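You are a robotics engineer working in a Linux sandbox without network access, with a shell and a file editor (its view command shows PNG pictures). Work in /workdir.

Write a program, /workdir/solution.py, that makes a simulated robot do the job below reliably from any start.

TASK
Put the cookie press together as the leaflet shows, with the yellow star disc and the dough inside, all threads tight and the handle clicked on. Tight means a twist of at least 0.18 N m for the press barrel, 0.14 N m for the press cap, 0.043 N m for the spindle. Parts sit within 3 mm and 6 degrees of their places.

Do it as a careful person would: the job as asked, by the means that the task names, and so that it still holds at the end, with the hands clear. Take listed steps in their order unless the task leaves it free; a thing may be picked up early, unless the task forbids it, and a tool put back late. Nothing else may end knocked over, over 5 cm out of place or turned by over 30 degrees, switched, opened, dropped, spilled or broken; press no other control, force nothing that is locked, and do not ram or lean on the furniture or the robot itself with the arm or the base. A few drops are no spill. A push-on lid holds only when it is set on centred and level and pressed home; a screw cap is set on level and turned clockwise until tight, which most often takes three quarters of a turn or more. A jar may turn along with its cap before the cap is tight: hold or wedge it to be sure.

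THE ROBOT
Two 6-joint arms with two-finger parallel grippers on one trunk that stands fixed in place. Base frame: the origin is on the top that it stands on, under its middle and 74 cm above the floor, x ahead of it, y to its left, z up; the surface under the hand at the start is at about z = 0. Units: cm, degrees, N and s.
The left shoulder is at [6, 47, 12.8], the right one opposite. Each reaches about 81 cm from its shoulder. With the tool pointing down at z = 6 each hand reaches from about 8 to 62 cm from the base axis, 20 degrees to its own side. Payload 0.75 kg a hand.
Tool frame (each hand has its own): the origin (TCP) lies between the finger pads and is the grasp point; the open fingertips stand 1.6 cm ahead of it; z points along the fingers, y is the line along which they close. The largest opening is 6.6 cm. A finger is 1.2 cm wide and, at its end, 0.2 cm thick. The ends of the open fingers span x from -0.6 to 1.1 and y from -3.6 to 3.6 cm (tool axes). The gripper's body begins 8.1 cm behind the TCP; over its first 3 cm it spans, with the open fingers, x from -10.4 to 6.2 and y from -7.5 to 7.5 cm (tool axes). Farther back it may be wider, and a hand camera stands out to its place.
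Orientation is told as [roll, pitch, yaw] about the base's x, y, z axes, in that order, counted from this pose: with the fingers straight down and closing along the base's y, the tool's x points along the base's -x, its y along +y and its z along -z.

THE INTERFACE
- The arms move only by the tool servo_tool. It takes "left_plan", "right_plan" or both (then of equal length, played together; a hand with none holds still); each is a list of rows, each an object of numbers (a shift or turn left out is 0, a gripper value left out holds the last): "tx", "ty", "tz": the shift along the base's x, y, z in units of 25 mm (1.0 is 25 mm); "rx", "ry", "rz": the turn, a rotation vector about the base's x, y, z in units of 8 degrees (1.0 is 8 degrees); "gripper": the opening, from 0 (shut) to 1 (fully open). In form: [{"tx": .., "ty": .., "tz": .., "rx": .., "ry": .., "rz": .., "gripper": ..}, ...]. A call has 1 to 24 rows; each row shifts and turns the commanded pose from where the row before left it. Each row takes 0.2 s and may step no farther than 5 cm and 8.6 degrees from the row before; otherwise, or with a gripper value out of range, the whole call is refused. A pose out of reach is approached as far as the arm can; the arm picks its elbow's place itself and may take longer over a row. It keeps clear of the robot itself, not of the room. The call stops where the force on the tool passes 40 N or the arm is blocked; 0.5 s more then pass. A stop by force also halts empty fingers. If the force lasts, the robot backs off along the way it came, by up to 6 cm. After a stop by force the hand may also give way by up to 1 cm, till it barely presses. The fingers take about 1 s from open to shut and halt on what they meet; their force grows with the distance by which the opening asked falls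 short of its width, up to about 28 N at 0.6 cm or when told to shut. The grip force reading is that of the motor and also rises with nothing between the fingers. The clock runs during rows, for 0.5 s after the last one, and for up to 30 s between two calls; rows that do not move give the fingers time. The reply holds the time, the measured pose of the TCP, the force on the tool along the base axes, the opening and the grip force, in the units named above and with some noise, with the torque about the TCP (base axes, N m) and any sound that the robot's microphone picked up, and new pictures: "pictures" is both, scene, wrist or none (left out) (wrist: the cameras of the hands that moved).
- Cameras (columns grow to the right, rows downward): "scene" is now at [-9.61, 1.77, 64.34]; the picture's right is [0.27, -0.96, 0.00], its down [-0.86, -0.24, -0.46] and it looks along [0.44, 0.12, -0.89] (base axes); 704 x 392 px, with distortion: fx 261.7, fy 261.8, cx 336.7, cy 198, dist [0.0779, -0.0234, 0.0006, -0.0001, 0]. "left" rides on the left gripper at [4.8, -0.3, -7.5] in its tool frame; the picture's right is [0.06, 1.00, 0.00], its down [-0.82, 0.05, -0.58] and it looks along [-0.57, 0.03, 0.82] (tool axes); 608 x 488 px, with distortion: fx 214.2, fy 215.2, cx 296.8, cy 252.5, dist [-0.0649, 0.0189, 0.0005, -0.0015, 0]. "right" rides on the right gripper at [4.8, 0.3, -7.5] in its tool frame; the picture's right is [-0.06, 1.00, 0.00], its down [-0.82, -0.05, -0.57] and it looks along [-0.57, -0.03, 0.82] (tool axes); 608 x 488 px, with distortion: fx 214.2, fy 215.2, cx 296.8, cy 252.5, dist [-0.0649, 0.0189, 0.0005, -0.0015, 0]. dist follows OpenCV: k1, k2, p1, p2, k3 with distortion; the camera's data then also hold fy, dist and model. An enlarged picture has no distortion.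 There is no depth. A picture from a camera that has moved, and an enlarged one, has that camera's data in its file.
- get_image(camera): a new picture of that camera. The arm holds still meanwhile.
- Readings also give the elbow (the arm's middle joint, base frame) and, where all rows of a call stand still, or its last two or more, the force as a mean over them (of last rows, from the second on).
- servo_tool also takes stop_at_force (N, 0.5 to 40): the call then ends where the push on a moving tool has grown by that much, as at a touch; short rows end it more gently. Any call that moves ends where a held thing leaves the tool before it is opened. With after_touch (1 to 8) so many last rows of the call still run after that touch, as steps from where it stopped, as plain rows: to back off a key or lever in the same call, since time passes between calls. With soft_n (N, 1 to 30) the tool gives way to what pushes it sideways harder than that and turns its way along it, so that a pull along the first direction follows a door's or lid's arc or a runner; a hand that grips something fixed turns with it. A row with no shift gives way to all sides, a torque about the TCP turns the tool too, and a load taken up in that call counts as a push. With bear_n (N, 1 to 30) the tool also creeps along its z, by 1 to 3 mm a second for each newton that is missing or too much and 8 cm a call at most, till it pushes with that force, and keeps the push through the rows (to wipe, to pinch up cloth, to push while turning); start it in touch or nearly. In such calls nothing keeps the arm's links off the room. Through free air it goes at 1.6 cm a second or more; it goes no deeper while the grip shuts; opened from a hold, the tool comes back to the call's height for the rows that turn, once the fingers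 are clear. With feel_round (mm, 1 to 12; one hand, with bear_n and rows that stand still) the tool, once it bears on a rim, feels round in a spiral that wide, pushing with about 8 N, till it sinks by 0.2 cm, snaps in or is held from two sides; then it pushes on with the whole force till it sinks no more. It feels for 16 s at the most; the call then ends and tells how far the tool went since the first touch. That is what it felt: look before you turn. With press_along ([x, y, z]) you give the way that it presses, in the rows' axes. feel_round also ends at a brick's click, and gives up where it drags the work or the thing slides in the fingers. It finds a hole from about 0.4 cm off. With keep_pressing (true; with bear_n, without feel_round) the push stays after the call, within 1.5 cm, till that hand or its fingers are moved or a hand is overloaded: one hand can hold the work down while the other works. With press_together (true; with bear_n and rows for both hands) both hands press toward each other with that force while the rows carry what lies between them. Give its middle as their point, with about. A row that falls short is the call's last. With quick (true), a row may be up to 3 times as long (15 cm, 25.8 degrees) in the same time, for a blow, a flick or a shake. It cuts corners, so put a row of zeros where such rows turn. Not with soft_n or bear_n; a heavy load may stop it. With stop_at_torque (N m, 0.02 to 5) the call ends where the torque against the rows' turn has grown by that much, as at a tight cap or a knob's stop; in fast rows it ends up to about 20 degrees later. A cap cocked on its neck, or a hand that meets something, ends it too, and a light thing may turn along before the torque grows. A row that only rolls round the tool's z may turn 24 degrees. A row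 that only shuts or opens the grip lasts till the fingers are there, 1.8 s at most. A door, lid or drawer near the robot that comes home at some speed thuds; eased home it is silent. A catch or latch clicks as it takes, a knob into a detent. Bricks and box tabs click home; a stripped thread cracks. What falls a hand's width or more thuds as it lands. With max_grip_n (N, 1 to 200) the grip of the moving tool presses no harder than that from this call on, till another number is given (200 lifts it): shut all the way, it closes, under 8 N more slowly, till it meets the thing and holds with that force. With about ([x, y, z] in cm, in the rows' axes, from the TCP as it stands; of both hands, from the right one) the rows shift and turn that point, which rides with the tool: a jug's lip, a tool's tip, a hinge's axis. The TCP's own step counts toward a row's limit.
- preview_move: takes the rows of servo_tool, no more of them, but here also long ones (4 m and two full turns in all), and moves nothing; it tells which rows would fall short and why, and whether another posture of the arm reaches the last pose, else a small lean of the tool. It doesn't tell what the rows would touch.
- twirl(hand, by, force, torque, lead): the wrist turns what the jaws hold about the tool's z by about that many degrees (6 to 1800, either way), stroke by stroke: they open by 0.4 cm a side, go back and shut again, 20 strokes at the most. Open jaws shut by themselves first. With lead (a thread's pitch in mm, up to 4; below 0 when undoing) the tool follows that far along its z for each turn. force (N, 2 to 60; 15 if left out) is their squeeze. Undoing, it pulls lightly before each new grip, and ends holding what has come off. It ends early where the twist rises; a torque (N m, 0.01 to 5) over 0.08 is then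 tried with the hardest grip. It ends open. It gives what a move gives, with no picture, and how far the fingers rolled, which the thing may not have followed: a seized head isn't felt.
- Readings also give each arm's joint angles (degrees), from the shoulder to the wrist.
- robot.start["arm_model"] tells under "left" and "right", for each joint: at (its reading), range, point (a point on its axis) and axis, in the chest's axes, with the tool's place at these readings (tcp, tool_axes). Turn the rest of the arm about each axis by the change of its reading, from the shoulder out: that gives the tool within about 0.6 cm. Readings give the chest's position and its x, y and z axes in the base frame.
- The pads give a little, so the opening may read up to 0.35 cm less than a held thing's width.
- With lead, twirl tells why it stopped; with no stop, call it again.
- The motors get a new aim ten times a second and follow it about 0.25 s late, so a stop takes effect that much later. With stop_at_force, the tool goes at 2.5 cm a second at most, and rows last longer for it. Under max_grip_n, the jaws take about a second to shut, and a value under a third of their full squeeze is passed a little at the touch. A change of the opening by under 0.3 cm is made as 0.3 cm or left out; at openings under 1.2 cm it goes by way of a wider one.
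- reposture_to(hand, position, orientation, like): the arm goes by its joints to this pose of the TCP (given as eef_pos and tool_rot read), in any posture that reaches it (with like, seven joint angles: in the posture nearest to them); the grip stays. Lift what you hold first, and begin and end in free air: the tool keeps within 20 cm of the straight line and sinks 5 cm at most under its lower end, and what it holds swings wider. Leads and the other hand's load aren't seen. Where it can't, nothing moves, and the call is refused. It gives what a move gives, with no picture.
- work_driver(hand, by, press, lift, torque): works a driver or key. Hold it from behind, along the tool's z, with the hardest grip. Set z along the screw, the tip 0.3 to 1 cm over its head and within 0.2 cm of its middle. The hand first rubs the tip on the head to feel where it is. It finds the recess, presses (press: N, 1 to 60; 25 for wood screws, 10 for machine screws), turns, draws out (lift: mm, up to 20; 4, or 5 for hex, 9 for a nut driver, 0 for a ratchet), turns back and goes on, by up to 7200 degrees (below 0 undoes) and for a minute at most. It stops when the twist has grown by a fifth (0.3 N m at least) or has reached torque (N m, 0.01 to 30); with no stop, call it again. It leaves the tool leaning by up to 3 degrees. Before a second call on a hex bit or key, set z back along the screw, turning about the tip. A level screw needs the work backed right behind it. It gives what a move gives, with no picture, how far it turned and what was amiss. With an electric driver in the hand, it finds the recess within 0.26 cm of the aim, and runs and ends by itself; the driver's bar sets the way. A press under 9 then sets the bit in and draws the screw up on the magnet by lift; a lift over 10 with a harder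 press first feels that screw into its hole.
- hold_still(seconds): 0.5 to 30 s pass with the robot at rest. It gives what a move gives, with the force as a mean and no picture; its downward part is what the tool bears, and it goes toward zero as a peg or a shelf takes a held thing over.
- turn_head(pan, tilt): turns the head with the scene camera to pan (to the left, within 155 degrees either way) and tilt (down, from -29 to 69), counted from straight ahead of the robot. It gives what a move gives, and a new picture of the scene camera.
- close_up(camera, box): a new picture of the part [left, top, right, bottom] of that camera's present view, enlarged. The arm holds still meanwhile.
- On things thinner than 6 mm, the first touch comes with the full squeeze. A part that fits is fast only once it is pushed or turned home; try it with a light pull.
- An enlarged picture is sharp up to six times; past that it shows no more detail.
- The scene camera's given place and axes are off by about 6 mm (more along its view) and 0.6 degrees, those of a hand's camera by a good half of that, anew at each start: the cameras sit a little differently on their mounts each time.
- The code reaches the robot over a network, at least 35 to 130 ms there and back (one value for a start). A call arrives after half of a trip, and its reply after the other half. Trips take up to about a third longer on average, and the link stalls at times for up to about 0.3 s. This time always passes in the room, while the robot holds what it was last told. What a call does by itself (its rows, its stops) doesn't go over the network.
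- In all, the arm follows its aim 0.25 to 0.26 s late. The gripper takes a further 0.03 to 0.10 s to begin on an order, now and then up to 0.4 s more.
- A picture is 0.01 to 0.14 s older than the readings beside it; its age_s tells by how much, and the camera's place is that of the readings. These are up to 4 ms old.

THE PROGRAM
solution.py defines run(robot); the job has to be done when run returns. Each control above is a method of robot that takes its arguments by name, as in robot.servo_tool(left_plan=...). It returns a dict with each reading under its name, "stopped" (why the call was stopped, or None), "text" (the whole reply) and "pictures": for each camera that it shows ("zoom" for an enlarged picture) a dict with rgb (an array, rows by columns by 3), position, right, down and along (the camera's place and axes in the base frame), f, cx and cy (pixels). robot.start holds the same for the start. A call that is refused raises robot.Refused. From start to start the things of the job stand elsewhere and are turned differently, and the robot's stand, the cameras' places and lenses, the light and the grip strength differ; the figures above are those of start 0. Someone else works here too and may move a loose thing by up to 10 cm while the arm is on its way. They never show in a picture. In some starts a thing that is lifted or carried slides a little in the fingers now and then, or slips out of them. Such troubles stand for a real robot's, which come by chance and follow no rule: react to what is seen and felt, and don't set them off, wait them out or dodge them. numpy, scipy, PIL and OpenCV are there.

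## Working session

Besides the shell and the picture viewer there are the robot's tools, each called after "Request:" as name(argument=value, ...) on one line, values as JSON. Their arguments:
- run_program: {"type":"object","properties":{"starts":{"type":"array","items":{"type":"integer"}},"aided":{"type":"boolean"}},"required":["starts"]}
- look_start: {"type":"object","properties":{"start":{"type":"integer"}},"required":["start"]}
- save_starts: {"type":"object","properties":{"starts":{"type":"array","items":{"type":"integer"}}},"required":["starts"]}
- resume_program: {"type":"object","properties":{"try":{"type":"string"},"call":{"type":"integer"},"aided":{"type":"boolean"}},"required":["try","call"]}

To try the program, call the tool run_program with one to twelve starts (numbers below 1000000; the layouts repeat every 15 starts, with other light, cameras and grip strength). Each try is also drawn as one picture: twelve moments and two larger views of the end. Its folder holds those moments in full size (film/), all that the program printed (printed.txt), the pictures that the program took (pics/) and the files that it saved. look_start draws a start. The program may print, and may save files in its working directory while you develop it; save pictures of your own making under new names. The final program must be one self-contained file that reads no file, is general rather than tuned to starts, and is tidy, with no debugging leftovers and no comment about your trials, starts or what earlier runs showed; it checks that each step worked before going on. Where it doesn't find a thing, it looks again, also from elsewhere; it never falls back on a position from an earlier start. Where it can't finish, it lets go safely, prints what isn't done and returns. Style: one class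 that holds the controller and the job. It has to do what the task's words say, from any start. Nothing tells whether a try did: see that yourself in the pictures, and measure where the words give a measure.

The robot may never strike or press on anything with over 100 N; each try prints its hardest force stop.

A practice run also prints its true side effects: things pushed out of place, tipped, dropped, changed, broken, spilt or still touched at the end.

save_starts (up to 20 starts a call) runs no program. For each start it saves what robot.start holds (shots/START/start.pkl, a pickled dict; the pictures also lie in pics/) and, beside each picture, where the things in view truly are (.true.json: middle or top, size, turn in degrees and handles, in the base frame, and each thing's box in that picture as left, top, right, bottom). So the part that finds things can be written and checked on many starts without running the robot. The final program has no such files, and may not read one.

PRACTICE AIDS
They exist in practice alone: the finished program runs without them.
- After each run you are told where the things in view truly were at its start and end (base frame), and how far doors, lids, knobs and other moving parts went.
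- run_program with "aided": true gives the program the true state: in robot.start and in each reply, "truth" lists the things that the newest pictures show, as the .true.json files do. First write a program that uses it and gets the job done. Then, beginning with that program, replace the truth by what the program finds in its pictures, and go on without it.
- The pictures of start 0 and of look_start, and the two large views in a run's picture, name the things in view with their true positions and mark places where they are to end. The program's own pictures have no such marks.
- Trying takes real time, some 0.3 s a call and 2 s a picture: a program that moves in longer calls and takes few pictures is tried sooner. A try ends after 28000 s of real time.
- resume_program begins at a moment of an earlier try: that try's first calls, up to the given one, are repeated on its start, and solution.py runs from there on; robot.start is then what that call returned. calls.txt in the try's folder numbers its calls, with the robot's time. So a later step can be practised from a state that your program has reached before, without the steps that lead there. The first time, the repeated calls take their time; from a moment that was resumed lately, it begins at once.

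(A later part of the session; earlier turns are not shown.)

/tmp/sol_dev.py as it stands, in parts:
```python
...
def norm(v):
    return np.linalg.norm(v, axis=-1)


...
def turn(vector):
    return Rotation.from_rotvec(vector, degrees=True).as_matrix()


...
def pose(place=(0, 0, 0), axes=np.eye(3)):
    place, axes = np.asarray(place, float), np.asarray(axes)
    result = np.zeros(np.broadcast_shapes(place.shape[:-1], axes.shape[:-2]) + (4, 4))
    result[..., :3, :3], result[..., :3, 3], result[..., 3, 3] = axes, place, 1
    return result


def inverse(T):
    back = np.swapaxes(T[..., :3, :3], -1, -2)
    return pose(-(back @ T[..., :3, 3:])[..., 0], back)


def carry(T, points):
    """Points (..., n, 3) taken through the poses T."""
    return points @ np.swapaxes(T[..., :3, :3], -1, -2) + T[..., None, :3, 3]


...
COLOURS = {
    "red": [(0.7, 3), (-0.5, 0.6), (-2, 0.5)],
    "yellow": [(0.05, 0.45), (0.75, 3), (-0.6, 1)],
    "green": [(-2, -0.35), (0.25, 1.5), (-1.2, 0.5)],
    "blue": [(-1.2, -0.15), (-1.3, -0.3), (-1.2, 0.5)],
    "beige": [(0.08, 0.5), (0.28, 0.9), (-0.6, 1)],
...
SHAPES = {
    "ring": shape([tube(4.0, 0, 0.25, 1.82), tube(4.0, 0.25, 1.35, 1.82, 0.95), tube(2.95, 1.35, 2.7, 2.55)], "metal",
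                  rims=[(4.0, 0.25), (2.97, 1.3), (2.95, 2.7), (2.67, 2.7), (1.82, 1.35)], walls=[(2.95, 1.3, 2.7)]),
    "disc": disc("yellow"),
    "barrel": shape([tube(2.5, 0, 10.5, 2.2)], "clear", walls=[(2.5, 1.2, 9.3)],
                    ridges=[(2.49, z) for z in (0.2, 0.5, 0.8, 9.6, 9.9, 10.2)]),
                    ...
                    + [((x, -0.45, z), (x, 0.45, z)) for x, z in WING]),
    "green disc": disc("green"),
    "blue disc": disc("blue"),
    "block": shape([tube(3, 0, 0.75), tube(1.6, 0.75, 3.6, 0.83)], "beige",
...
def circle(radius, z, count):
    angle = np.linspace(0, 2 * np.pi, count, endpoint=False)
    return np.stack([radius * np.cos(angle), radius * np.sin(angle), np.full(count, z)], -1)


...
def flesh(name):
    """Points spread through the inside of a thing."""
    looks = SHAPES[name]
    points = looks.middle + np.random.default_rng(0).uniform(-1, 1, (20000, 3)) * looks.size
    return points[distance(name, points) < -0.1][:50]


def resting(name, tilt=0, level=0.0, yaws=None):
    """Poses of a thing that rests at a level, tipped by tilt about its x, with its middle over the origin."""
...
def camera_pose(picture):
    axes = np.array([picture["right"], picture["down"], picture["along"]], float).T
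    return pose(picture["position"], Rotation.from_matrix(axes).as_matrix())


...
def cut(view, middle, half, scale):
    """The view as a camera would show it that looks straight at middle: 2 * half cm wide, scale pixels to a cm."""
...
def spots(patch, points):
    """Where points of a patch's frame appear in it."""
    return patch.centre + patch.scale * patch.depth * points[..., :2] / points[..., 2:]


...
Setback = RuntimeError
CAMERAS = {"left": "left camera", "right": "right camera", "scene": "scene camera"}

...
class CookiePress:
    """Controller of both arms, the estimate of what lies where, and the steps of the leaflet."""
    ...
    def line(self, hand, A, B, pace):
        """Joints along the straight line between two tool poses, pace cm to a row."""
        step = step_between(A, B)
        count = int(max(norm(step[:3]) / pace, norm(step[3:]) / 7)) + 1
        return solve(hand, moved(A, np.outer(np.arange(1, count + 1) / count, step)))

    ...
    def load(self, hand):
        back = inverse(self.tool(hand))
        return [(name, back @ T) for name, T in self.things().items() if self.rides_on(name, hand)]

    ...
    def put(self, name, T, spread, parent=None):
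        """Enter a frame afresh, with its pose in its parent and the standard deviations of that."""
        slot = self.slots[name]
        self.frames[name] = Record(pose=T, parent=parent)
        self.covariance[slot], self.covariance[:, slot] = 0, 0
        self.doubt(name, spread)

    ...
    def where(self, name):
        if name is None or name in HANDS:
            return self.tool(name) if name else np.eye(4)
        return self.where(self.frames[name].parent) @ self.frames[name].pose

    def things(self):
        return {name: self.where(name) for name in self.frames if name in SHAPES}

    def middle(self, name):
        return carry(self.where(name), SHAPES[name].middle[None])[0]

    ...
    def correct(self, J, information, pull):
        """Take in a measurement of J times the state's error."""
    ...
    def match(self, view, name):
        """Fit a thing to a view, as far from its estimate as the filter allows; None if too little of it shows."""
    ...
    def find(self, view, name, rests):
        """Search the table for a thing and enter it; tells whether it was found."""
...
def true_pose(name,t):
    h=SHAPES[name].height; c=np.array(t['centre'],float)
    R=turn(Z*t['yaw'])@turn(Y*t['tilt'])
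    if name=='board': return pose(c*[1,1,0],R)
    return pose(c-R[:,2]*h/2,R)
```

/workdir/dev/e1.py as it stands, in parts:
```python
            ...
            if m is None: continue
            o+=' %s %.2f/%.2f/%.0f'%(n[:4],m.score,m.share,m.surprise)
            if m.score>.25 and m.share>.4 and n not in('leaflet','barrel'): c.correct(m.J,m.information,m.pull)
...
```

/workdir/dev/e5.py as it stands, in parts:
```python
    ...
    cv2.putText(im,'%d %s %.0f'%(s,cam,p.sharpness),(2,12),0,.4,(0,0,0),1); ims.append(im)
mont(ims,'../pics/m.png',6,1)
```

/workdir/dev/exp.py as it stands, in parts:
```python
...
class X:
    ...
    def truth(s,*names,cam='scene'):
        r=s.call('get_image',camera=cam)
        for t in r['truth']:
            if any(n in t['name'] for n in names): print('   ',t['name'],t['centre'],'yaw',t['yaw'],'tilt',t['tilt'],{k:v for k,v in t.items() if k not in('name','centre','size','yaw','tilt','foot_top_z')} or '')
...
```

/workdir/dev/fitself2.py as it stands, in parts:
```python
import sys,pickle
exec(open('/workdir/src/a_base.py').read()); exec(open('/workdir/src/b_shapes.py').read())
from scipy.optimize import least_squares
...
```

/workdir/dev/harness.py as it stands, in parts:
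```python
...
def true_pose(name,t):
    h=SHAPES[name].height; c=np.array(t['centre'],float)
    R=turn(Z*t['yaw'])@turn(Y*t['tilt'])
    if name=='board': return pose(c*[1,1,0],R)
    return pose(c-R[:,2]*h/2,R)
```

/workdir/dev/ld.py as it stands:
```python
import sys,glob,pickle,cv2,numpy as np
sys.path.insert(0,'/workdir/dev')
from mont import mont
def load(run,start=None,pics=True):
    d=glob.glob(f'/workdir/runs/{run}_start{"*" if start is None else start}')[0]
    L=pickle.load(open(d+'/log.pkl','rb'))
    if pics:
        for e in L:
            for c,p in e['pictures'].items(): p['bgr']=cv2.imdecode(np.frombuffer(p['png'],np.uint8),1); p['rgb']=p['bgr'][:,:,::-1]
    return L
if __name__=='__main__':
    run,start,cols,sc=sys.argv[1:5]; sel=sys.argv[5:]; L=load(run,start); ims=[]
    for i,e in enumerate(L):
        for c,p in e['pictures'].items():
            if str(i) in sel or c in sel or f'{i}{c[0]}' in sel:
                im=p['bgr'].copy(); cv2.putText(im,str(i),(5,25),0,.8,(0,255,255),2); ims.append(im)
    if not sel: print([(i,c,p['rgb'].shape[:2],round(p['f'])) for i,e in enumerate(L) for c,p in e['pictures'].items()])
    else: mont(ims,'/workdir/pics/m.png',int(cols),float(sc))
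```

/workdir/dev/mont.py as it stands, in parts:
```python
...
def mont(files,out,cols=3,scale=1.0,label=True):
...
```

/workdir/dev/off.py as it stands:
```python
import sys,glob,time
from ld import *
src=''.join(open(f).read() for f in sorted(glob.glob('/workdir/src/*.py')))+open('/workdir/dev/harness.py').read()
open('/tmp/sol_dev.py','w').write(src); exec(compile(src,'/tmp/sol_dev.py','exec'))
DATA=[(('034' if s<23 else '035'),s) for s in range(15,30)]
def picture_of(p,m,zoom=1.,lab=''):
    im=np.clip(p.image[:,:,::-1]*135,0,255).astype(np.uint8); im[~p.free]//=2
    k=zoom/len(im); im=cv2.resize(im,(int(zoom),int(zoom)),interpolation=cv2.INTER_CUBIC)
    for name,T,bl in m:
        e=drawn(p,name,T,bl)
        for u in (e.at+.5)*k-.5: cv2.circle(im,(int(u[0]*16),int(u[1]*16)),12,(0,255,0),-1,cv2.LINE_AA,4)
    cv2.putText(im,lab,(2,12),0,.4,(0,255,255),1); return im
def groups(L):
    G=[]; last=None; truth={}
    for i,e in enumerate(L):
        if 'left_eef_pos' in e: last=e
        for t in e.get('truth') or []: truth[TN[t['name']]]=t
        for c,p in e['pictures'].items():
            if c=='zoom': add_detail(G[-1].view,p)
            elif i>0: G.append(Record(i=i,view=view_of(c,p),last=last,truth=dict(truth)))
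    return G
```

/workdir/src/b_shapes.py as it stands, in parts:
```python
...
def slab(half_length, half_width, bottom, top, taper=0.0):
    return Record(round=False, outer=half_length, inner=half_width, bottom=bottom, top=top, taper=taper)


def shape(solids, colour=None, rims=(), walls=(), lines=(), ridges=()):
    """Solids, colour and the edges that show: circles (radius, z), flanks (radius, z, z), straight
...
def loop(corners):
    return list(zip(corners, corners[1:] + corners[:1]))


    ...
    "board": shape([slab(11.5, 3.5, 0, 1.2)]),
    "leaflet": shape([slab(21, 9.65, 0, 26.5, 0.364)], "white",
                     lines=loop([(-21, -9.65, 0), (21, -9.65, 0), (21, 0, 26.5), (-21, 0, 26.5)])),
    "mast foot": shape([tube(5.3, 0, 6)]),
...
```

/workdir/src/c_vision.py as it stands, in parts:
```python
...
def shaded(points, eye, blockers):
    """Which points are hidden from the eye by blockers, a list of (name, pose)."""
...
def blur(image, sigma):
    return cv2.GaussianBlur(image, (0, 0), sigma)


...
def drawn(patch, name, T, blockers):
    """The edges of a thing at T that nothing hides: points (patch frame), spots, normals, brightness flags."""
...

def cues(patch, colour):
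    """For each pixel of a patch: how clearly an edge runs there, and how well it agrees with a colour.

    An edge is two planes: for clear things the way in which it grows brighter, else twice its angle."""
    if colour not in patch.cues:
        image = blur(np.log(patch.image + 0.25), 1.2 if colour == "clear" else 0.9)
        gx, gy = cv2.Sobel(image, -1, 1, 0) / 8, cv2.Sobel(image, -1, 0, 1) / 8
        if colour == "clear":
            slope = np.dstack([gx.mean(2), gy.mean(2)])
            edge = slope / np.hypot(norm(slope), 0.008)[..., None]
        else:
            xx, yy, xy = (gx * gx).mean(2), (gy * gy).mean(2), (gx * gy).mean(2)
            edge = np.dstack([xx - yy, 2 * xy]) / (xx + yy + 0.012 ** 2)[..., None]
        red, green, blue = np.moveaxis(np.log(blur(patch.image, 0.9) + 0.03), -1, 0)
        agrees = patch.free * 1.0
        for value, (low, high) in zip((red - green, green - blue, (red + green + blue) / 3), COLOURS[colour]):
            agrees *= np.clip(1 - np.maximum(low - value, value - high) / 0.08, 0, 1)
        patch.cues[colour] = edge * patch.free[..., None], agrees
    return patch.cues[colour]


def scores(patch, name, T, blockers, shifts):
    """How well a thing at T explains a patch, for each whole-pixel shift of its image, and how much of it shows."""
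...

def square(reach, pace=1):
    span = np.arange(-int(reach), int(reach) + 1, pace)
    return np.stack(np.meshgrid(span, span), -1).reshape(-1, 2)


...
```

View /workdir/pics/m.png

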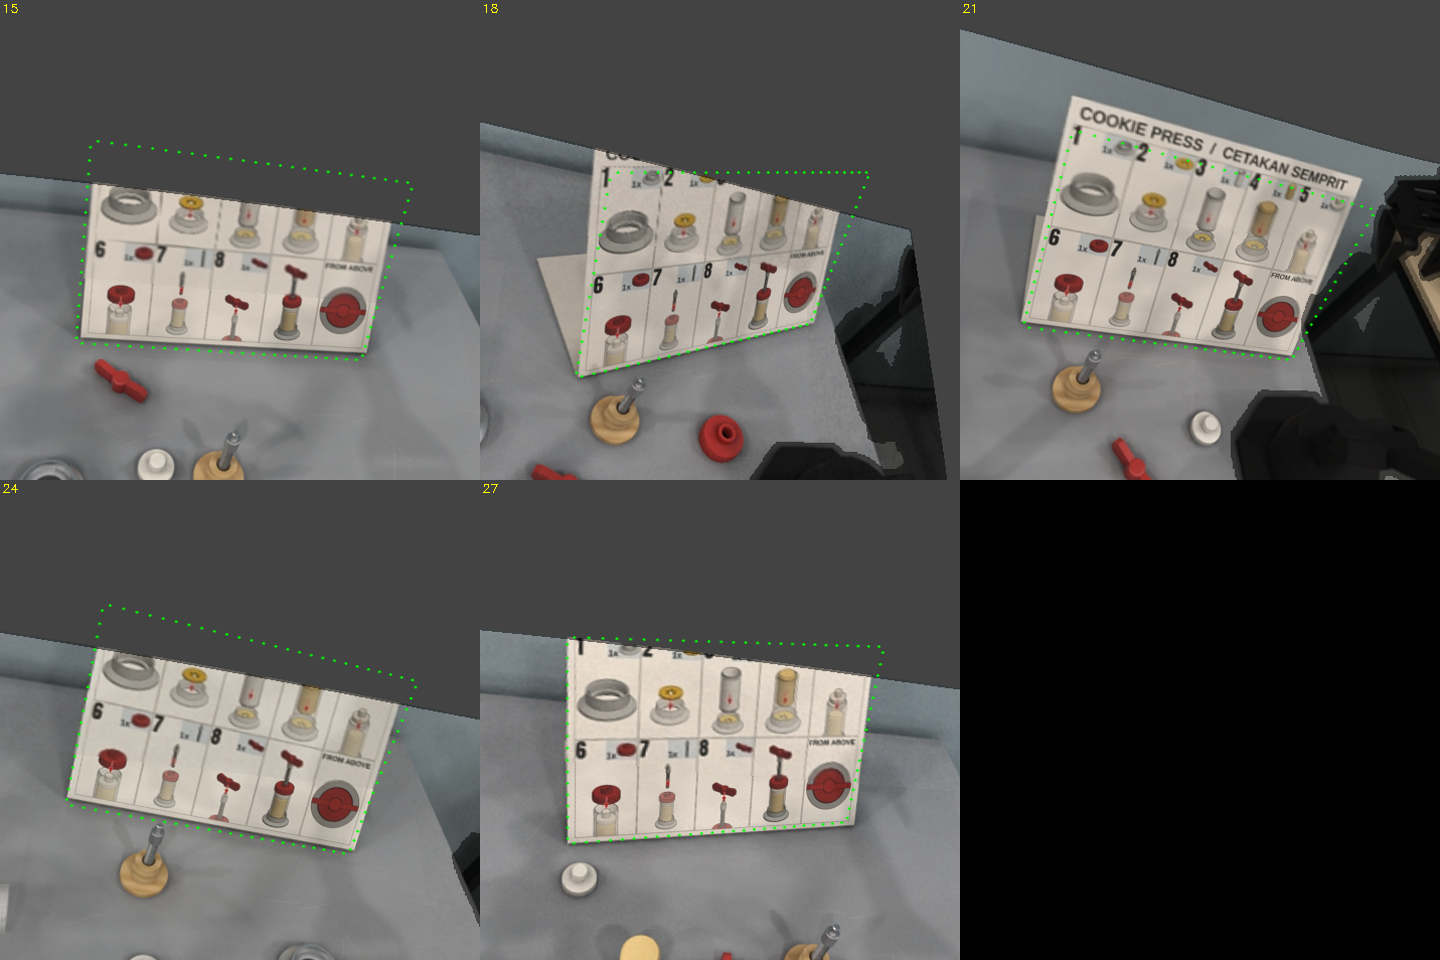

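```bash
cd /workdir/dev; cat > e7.py <<'EOF'
from off import *
ims=[]
for r,s in [DATA[k] for k in (2,3,6,10,7,13)]:
    L=load(r,s); G=groups(L); c=CookiePress(Record(start=L[0])); g=G[0]
    c.put('scene camera',camera_pose(g.view.pictures[0]),[.6,.6,.8,.6,.6,.6])
    for n,t in g.truth.items():
        if n in('disc','green disc','blue disc','cap','saucer','block','ring','piston','handle'): c.put(n,true_pose(n,t),[.03,.03,.01,.05,.05,.5])
    for n in list(c.things()):
        m=c.match(g.view,n)
        if m and m.score>.4 and m.share>.5: c.correct(m.J,m.information,m.pull)
    cam=c.where('scene camera'); T=true_pose('leaflet',g.truth['leaflet']); a=carry(inverse(cam),carry(T,SHAPES['leaflet'].middle[None]))[0]
    p=cut(g.view,a,34,7); F=cam@p.frame
    im=picture_of(p,[],477,str(s))
    for y,col in((0,(0,255,0)),(3,(0,0,255)),(6,(255,0,0)),(9.65,(0,255,255))):
        for x in(-21,21):
            for z,yy in((26.5,y),(0,9.65),(0,-9.65)):
                u=spots(p,carry(inverse(F)@T,np.array([[x,yy,z]])))[0]; cv2.circle(im,(int(u[0]),int(u[1])),2,col,-1)
    ims.append(im)
mont(ims,'../pics/m.png',3,1)
EOF
python3 e7.py
```

```text
(no output)
```

View /workdir/pics/m.png

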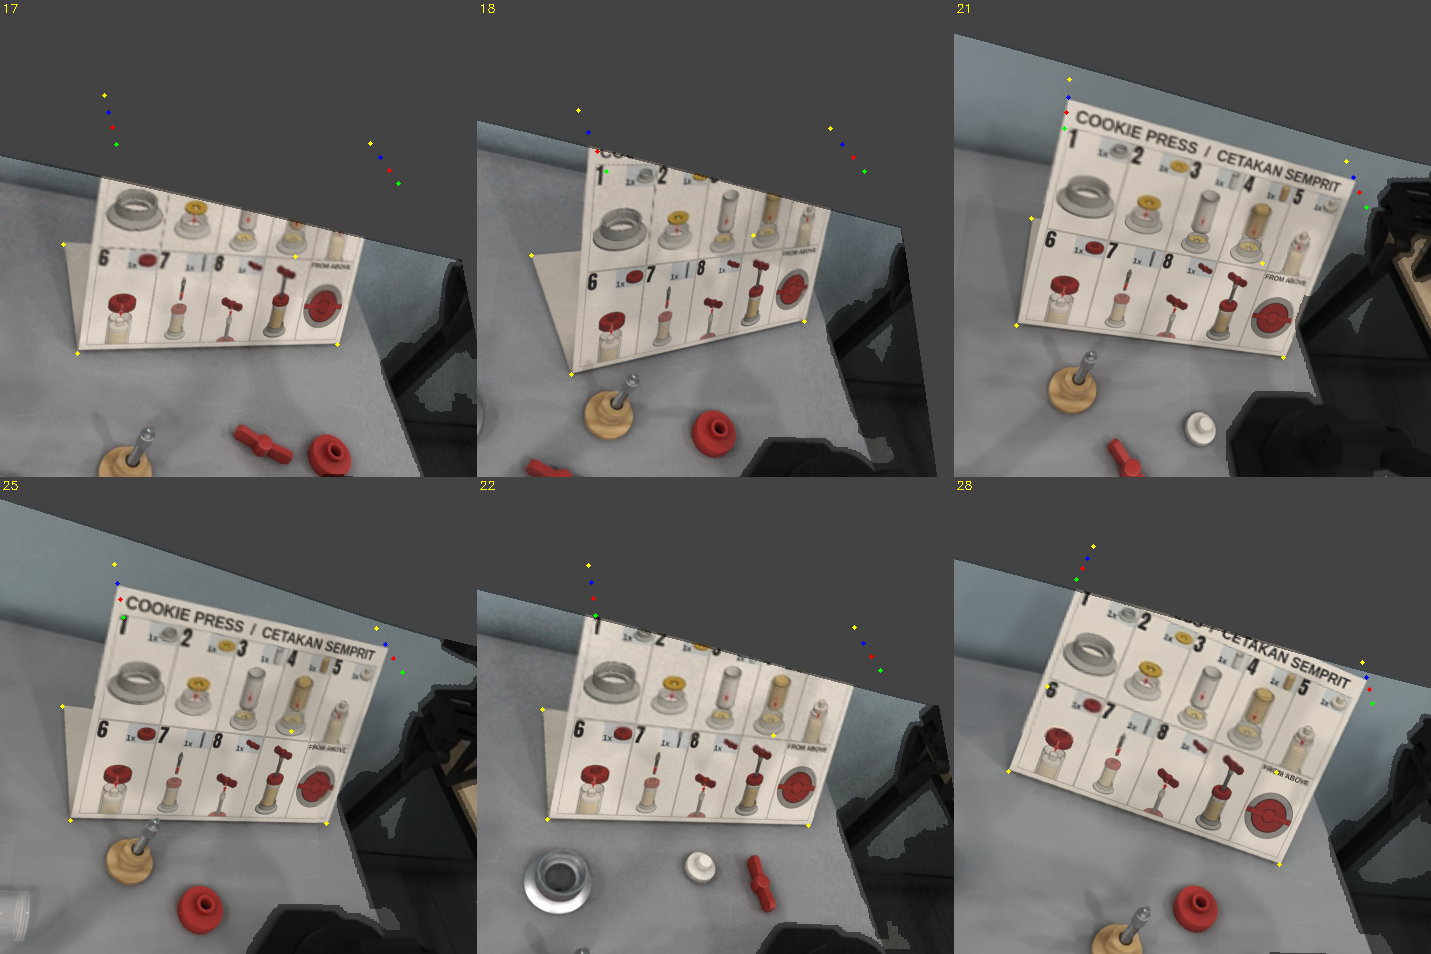

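```bash
cd /workdir; python3 - <<'EOF'
import re
p='src/b_shapes.py'; s=open(p).read()
s=s.replace('''shape([slab(21, 9.65, 0, 26.5, 0.364)], "white",
                     lines=loop([(-21, -9.65, 0), (21, -9.65, 0), (21, 0, 26.5), (-21, 0, 26.5)])),''','''shape([slab(21, 15.3, 0, 26.5, 0.577)], "white",
                     lines=loop([(-21, -15.3, 0), (21, -15.3, 0), (21, 0, 26.5), (-21, 0, 26.5)])),''')
open(p,'w').write(s)
p='dev/harness.py'; s=open(p).read()
s=s.replace("""    if name=='board': return pose(c*[1,1,0],R)""","""    if name=='board': return pose(c*[1,1,0],R)
    if name=='leaflet': return pose(c*[1,1,0]+R[:,1]*5.65,R)
    if name=='dough' and t['tilt']>45: R=turn(Z*t['yaw'])@turn(X*t['tilt'])""")
open(p,'w').write(s)
EOF
cd dev; cat > e7.py <<'EOF'
from off import *
ims=[]
for r,s in DATA:
    L=load(r,s); G=groups(L); c=CookiePress(Record(start=L[0])); g=G[0]
    c.put('scene camera',camera_pose(g.view.pictures[0]),[.6,.6,.8,.6,.6,.6])
    del g.view.pictures[5:]
    cam=c.where('scene camera'); T=true_pose('barrel',g.truth['barrel']); a=carry(inverse(cam),carry(T,SHAPES['barrel'].middle[None]))[0]
    p=cut(g.view,a,12,11); F=cam@p.frame
    ims.append(picture_of(p,[],265,'%d %.0f'%(s,p.sharpness)))
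mont(ims,'../pics/m.png',5,1)
EOF
python3 e7.py
```

```text
(no output)
```

View /workdir/pics/m.png

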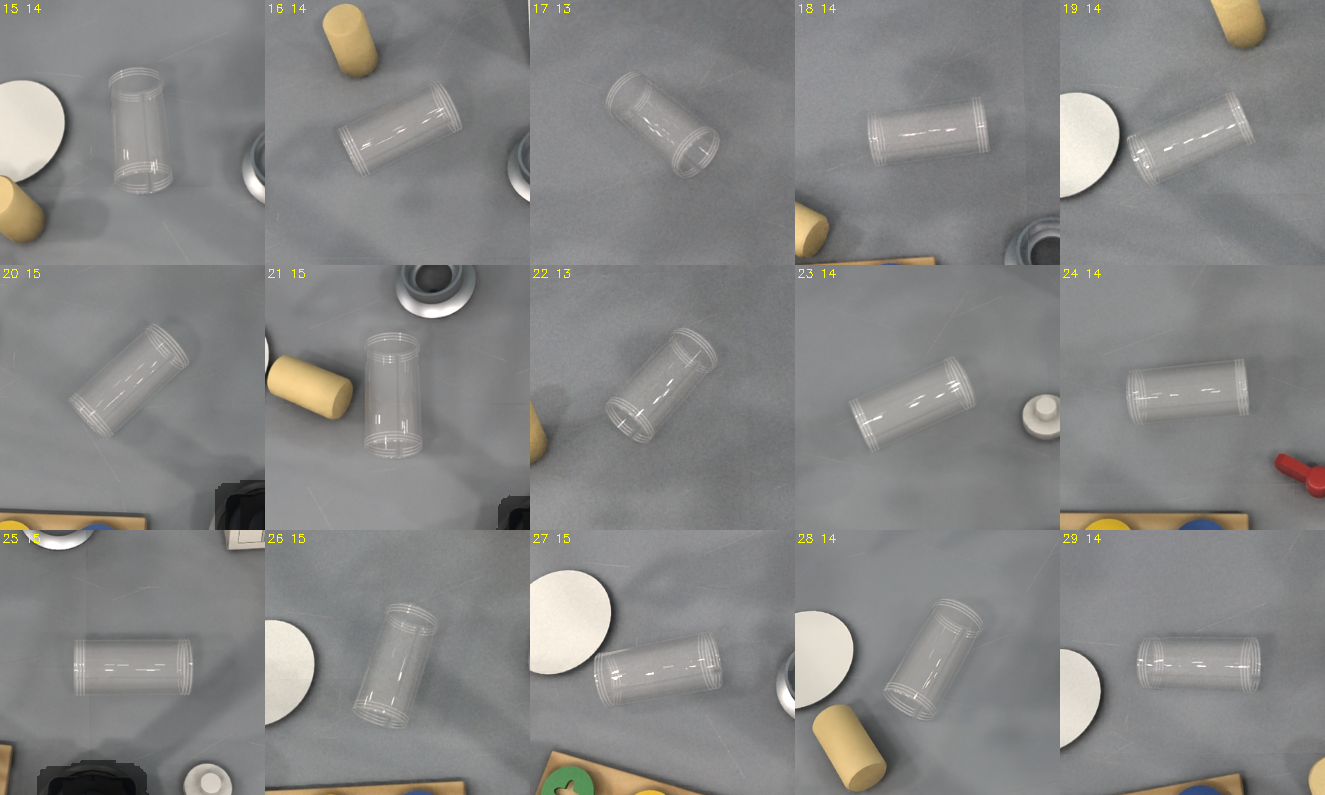

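```bash
cd /workdir/dev; cat > e8.py <<'EOF'
from off import *
CookiePress.enlarge=lambda *a:None
for r,s in DATA[int(sys.argv[1])::2]:
    L=load(r,s); G=groups(L); c=CookiePress(Record(start=L[0])); g=G[0]
    c.put('scene camera',camera_pose(g.view.pictures[0]),[.6,.6,.8,.6,.6,.6])
    del g.view.pictures[5:]
    for n,t in g.truth.items():
        if n!='barrel': c.put(n,true_pose(n,t),[.1,.1,.01,.05,.05,.5])
    P=true_pose('barrel',g.truth['barrel']); m=SHAPES['barrel'].middle[None]; o=[]
    c.trace=lambda n,T,x: o.append('(d%.1f a%.0f %s)'%(norm(carry(T,m)-carry(P,m))[0],np.degrees(np.arccos(min(1,abs(T[:3,2]@P[:3,2])))),'%.2f/%.2f'%(x.score,x.share) if x else None))
    t0=time.time(); c.find(g.view,'barrel',resting('barrel',90)); print(s,'%.0fs'%(time.time()-t0),*o,flush=True)
EOF
(python3 e8.py 0 & python3 e8.py 1; wait) | sort
```

```text
15 26s (d25.8 a63 0.41/0.07) (d13.6 a81 0.44/0.10) (d0.6 a3 0.65/0.83)
16 27s (d2.5 a4 0.41/0.37) (d33.9 a28 0.51/0.18) (d54.5 a28 0.47/0.23) (d18.8 a52 0.44/0.11) (d32.5 a28 0.52/0.19)
17 26s (d38.3 a46 0.54/0.23) (d57.8 a50 0.46/0.22) (d62.7 a38 0.50/0.29) (d42.2 a46 0.48/0.21) (d60.6 a50 0.41/0.30)
18 26s (d64.8 a52 0.66/0.36) (d59.6 a76 0.46/0.28) (d27.8 a76 0.48/0.24) (d40.2 a76 0.53/0.24) (d40.5 a8 0.44/0.21)
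19 27s (d28.8 a12 0.22/0.24) (d26.7 a72 0.45/0.22) (d1.0 a12 0.39/0.35) (d33.3 a60 0.55/0.25) (d27.1 a24 0.45/0.25)
20 24s (d1.8 a3 0.63/0.89)
21 22s (d0.6 a1 0.67/0.91)
22 23s (d1.7 a6 0.69/0.89)
23 25s (d26.0 a26 0.62/0.33) (d39.2 a26 0.52/0.11) (d1.7 a2 0.48/0.91)
24 26s (d73.3 a54 0.57/0.54) (d17.1 a6 0.48/0.06) (d19.9 a30 0.54/0.08) (d30.9 a6 0.50/0.12) (d14.8 a42 0.47/0.10)
25 23s (d48.1 a1 0.59/0.34) (d0.6 a1 0.44/0.91)
26 26s (d76.8 a18 0.55/0.39) (d15.6 a78 0.57/0.20) (d35.7 a66 0.46/0.18) (d12.6 a66 0.59/0.19) (d46.2 a66 0.51/0.16)
27 28s (d64.4 a61 0.66/0.35) (d22.3 a11 0.55/0.22) (d56.0 a11 0.48/0.24) (d30.5 a1 0.50/0.29) (d11.3 a35 0.51/0.13)
28 27s (d17.2 a89 0.48/0.05) (d24.4 a5 0.27/0.12) (d19.9 a41 0.33/0.05) (d54.1 a79 0.42/0.08) (d18.0 a67 0.38/0.09)
29 27s (d78.2 a64 0.58/0.53) (d45.7 a56 0.49/0.29) (d55.3 a4 0.45/0.21) (d46.4 a68 0.45/0.23) (d20.5 a80 0.29/0.17)
```

```bash
cd /workdir; python3 - <<'EOF'
p='src/c_vision.py'; s=open(p).read()
s=s.replace('''            slope = np.dstack([gx.mean(2), gy.mean(2)])
            edge = slope / np.hypot(norm(slope), 0.008)[..., None]
''','''            slope = np.clip(np.dstack([gx.mean(2), gy.mean(2)]), -0.04, 0.04)
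            slope -= blur(slope, 5)
            edge = slope / np.hypot(norm(slope), 0.008)[..., None]
''')
open(p,'w').write(s)
EOF
cd dev; cat > e9.py <<'EOF'
from off import *
ims=[]
for r,s in DATA[1:15:3]:
    L=load(r,s); G=groups(L); c=CookiePress(Record(start=L[0])); g=G[0]
    c.put('scene camera',camera_pose(g.view.pictures[0]),[.6,.6,.8,.6,.6,.6])
    del g.view.pictures[5:]
    cam=c.where('scene camera'); T=true_pose('barrel',g.truth['barrel']); a=carry(inverse(cam),carry(T,SHAPES['barrel'].middle[None]))[0]
    p=cut(g.view,a,10,8); F=cam@p.frame; e=cues(p,'clear')[0]
    sh=square(16); sc=scores(p,'barrel',inverse(F)@T,[],sh)[0]; k=sh[sc.argmax()]
    d=drawn(p,'barrel',inverse(F)@T,[]); at=d.at; side=((at-at[:,None])*d.normals[:,None]).sum(-1); inward=1*(side.min(1)>-.8)-1*(side.max(1)<.8)
    im=cv2.resize((np.dstack([e*.5+.5,e[...,:1]*0+.5])*255).astype(np.uint8),None,fx=2,fy=2,interpolation=cv2.INTER_NEAREST); ims.append(im.copy())
    for u,n,w in zip(at+k,d.normals,inward):
        if w: cv2.line(im,tuple((u*2+1).astype(int)),tuple((u*2+1+n*w*5).astype(int)),(0,0,255),1)
    ims.append(im); print(s,sc.max(),k,(inward!=0).sum())
mont(ims,'../pics/m.png',4,1)
EOF
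python3 e9.py; (python3 e8.py 0 & python3 e8.py 1; wait) | sort
```

```text
16 0.4673688808451427 [4 3] 84
19 0.4123517266127488 [ 3 10] 81
22 0.539517362288495 [  0 -10] 75
25 0.36836457712713444 [-2 -6] 75
28 0.45638681898625544 [ 5 -3] 73
15 28s (d67.9 a3 0.16/0.20) (d34.6 a15 0.24/0.29) (d21.3 a81 0.17/0.24) (d36.6 a3 0.01/0.25) (d42.4 a81 0.08/0.11)
16 28s (d43.0 a56 0.18/0.29) (d34.9 a28 -0.20/0.14) (d65.5 a68 0.04/0.25) (d54.7 a28 0.30/0.27) (d31.9 a28 0.17/0.19)
17 26s (d51.0 a50 0.06/0.31) (d66.8 a38 0.01/0.31) (d62.0 a38 0.40/0.30) (d43.4 a46 0.10/0.12) (d31.2 a58 0.20/0.23)
18 27s (d64.8 a52 0.54/0.35) (d49.8 a76 0.46/0.30) (d70.1 a88 0.26/0.31) (d61.5 a88 0.41/0.26) (d44.1 a76 0.44/0.20)
19 26s (d28.8 a12 0.26/0.25) (d36.1 a60 None) (d68.5 a72 None) (d32.1 a72 0.36/0.22) (d30.0 a60 0.35/0.23)
20 27s (d13.8 a45 0.40/0.20) (d17.9 a45 0.39/0.24) (d36.1 a39 None) (d23.2 a45 0.04/0.08) (d24.4 a45 -0.32/0.16)
21 24s (d35.3 a1 0.23/0.04) (d38.0 a11 0.14/0.25) (d0.6 a1 0.56/0.91)
22 26s (d51.3 a30 None) (d47.3 a30 0.41/0.24) (d62.5 a42 0.04/0.33) (d45.8 a30 0.41/0.22) (d41.2 a54 0.12/0.15)
23 27s (d24.6 a26 0.53/0.38) (d48.6 a58 -0.15/0.30) (d44.6 a70 0.40/0.27) (d29.4 a38 0.34/0.26) (d63.3 a70 None)
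24 27s (d62.7 a54 0.50/0.58) (d44.5 a78 -0.06/0.37) (d71.1 a90 0.37/0.24) (d46.7 a90 -0.03/0.31) (d59.7 a90 None)
25 26s (d50.8 a1 0.45/0.07) (d53.0 a83 0.14/0.32) (d52.5 a1 0.59/0.36) (d46.9 a83 0.40/0.11) (d32.2 a83 0.24/0.15)
26 28s (d73.0 a18 0.49/0.52) (d31.9 a18 0.42/0.17) (d18.1 a78 0.45/0.22) (d16.4 a78 0.46/0.24) (d66.8 a6 0.28/0.31)
27 28s (d64.4 a61 0.59/0.33) (d30.2 a1 0.54/0.42) (d16.5 a23 0.45/0.26) (d31.3 a73 None) (d27.3 a85 0.38/0.14)
28 28s (d63.6 a29 -0.42/0.51) (d36.9 a17 0.39/0.10) (d26.7 a5 0.34/0.17) (d24.0 a5 0.23/0.14) (d74.2 a55 -0.06/0.27)
29 24s (d78.5 a64 0.49/0.63)
```

View /workdir/pics/m.png

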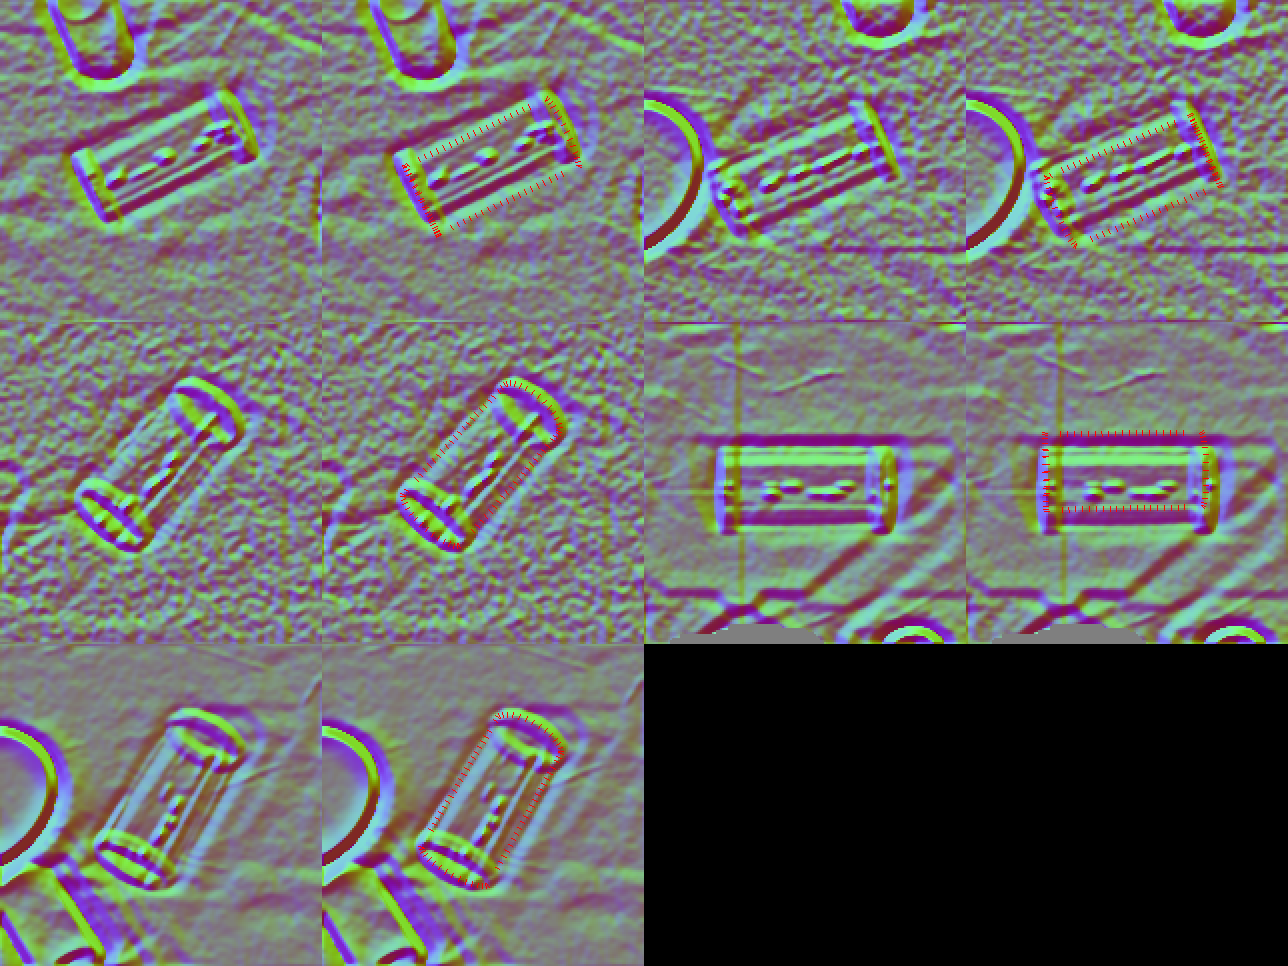

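```bash
cd /workdir; python3 - <<'EOF'
p='src/c_vision.py'; s=open(p).read()
a=s.index('def cues('); b=s.index('def square(')
s=s[:a]+'''def slopes(image):
    return cv2.Sobel(image, -1, 1, 0) / 8, cv2.Sobel(image, -1, 0, 1) / 8


def cues(patch, colour):
    """For each pixel of a patch: how clearly an edge runs there, and how well it agrees with a colour.

    An edge is two planes that hold twice its angle. For clear things, bright bands count instead of edges."""
    if colour not in patch.cues:
        image = np.log(patch.image + 0.25)
        if colour == "clear":
            gx, gy = slopes(blur(image.mean(2), 0.25 * patch.scale))
            (xx, xy), yy = slopes(-gx), slopes(-gy)[1]
            edge = np.dstack([xx - yy, 2 * xy]) * (xx + yy > 0)[..., None]
            edge /= np.sqrt(norm(edge) ** 2 + 0.25 * (gx * gx + gy * gy) + 0.002 ** 2)[..., None]
        else:
            gx, gy = slopes(blur(image, 0.9))
            xx, yy, xy = (gx * gx).mean(2), (gy * gy).mean(2), (gx * gy).mean(2)
            edge = np.dstack([xx - yy, 2 * xy]) / (xx + yy + 0.012 ** 2)[..., None]
        red, green, blue = np.moveaxis(np.log(blur(patch.image, 0.9) + 0.03), -1, 0)
        agrees = patch.free * 1.0
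        for value, (low, high) in zip((red - green, green - blue, (red + green + blue) / 3), COLOURS[colour]):
            agrees *= np.clip(1 - np.maximum(low - value, value - high) / 0.08, 0, 1)
        patch.cues[colour] = edge * patch.free[..., None], agrees
    return patch.cues[colour]


def scores(patch, name, T, blockers, shifts):
    """How well a thing at T explains a patch, for each whole-pixel shift of its image, and how much of it shows."""
    def under(image, at):
        u, v = np.moveaxis(np.clip(np.rint(at).astype(int) + shifts[:, None], 0, len(image) - 1), -1, 0)
        return image[v, u]

    edge, agrees = cues(patch, SHAPES[name].colour)
    edges = drawn(patch, name, T, blockers)
    counts = edges.bright if SHAPES[name].ridges else np.ones(len(edges.at), bool)
    at, (nx, ny), whole = edges.at[counts], edges.normals[counts].T, edges.whole * (counts.sum() + 1) / (len(counts) + 1)
    along = (under(edge, at) * np.stack([nx * nx - ny * ny, 2 * nx * ny], -1)).sum((1, 2))
    seen = under(patch.free, at).sum(1)
    body = carry(T, flesh(name))
    body = spots(patch, body[~shaded(body, np.zeros(3), blockers)])
    coloured = (under(agrees, body).sum(1) + 0.5) / (under(patch.free, body).sum(1) + 1)
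    return along / (seen + 0.15 * whole) * np.minimum(coloured / 0.7, 1), seen / whole


'''+s[b:]
open(p,'w').write(s)
EOF
cd dev;  (python3 e8.py 0 & python3 e8.py 1; wait) | sort
```

```text
15 43s (d21.8 a15 0.28/0.15) (d21.3 a15 0.27/0.14) (d38.0 a3 0.22/0.22) (d22.6 a3 0.27/0.15) (d71.6 a15 0.17/0.18)
16 42s (d22.6 a44 0.19/0.16) (d32.0 a44 0.18/0.16) (d31.9 a44 0.13/0.22) (d32.6 a56 0.17/0.27) (d68.0 a56 0.16/0.23)
17 36s (d70.5 a50 0.22/0.26) (d38.5 a50 0.27/0.22) (d54.6 a38 0.20/0.29) (d37.0 a50 0.24/0.22) (d53.5 a50 0.28/0.28)
18 35s (d66.6 a56 0.32/0.36) (d70.1 a88 0.06/0.41) (d68.4 a76 None) (d56.0 a4 0.17/0.32) (d53.3 a88 0.22/0.31)
19 36s (d71.7 a60 None) (d17.6 a60 0.24/0.19) (d40.0 a72 0.23/0.33) (d39.0 a60 0.26/0.32) (d30.0 a72 None)
20 35s (d20.6 a39 0.27/0.21) (d61.9 a39 0.19/0.21) (d40.5 a51 0.19/0.22) (d19.1 a39 0.26/0.19) (d23.0 a51 0.22/0.21)
21 32s (d40.2 a1 0.24/0.26) (d73.2 a1 0.29/0.23) (d63.3 a1 0.18/0.22) (d61.3 a11 None) (d23.0 a85 0.27/0.21)
22 35s (d66.5 a30 None) (d67.9 a30 None) (d73.2 a42 0.41/0.38) (d69.6 a42 0.25/0.37) (d54.7 a42 0.19/0.31)
23 34s (d27.4 a46 0.28/0.19) (d37.5 a58 0.22/0.13) (d28.1 a46 0.30/0.19) (d52.0 a58 0.22/0.22) (d36.8 a46 0.28/0.15)
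24 36s (d64.3 a78 0.23/0.27) (d48.3 a90 0.22/0.25) (d46.0 a90 0.20/0.22) (d27.1 a54 0.20/0.15) (d29.7 a6 0.10/0.07)
25 38s (d32.9 a83 0.32/0.21) (d56.7 a49 0.30/0.38) (d26.6 a83 0.14/0.10) (d55.1 a85 0.25/0.26) (d0.5 a1 0.30/0.91)
26 39s (d25.0 a18 0.28/0.16) (d69.5 a6 0.20/0.27) (d24.1 a6 0.28/0.15) (d12.9 a18 0.20/0.19) (d70.9 a18 0.22/0.30)
27 40s (d12.6 a61 0.27/0.20) (d12.1 a61 0.22/0.16) (d12.2 a73 0.27/0.22) (d13.6 a73 0.29/0.25) (d25.1 a85 0.16/0.15)
28 39s (d25.1 a7 0.24/0.11) (d24.1 a5 0.24/0.11) (d32.1 a5 0.23/0.11) (d22.7 a5 0.19/0.08) (d43.7 a29 0.18/0.20)
29 40s (d70.9 a88 0.19/0.20) (d41.6 a80 0.18/0.23) (d25.4 a88 0.28/0.21) (d77.6 a40 0.22/0.23) (d56.0 a40 0.20/0.12)
```

```bash
cd /workdir/dev; cat > e9.py <<'EOF'
from off import *
ims=[]
for r,s in DATA[1:15:4]:
    L=load(r,s); G=groups(L); c=CookiePress(Record(start=L[0])); g=G[0]
    c.put('scene camera',camera_pose(g.view.pictures[0]),[.6,.6,.8,.6,.6,.6])
    del g.view.pictures[5:]
    cam=c.where('scene camera'); a=carry(inverse(cam),np.array([[18,0,2.5]]))[0]
    p=cut(g.view,a,36,12); I=np.log(p.image.mean(2)+.25)
    I=blur(I,.6); th=I-cv2.morphologyEx(I,cv2.MORPH_OPEN,np.ones((3,3)))
    bh=cv2.morphologyEx(I,cv2.MORPH_CLOSE,np.ones((3,3)))-I
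    e=np.minimum(blur(np.clip(th,0,.04),2.5),blur(np.clip(bh,0,.04),2.5))*p.free
    ims.append(cv2.resize(np.dstack([np.clip(e*255/.015,0,255).astype(np.uint8)]*3),(600,600),interpolation=cv2.INTER_AREA)[100:500])
mont(ims,'../pics/m.png',2,1)
EOF
python3 e9.py
```

```text
(no output)
```

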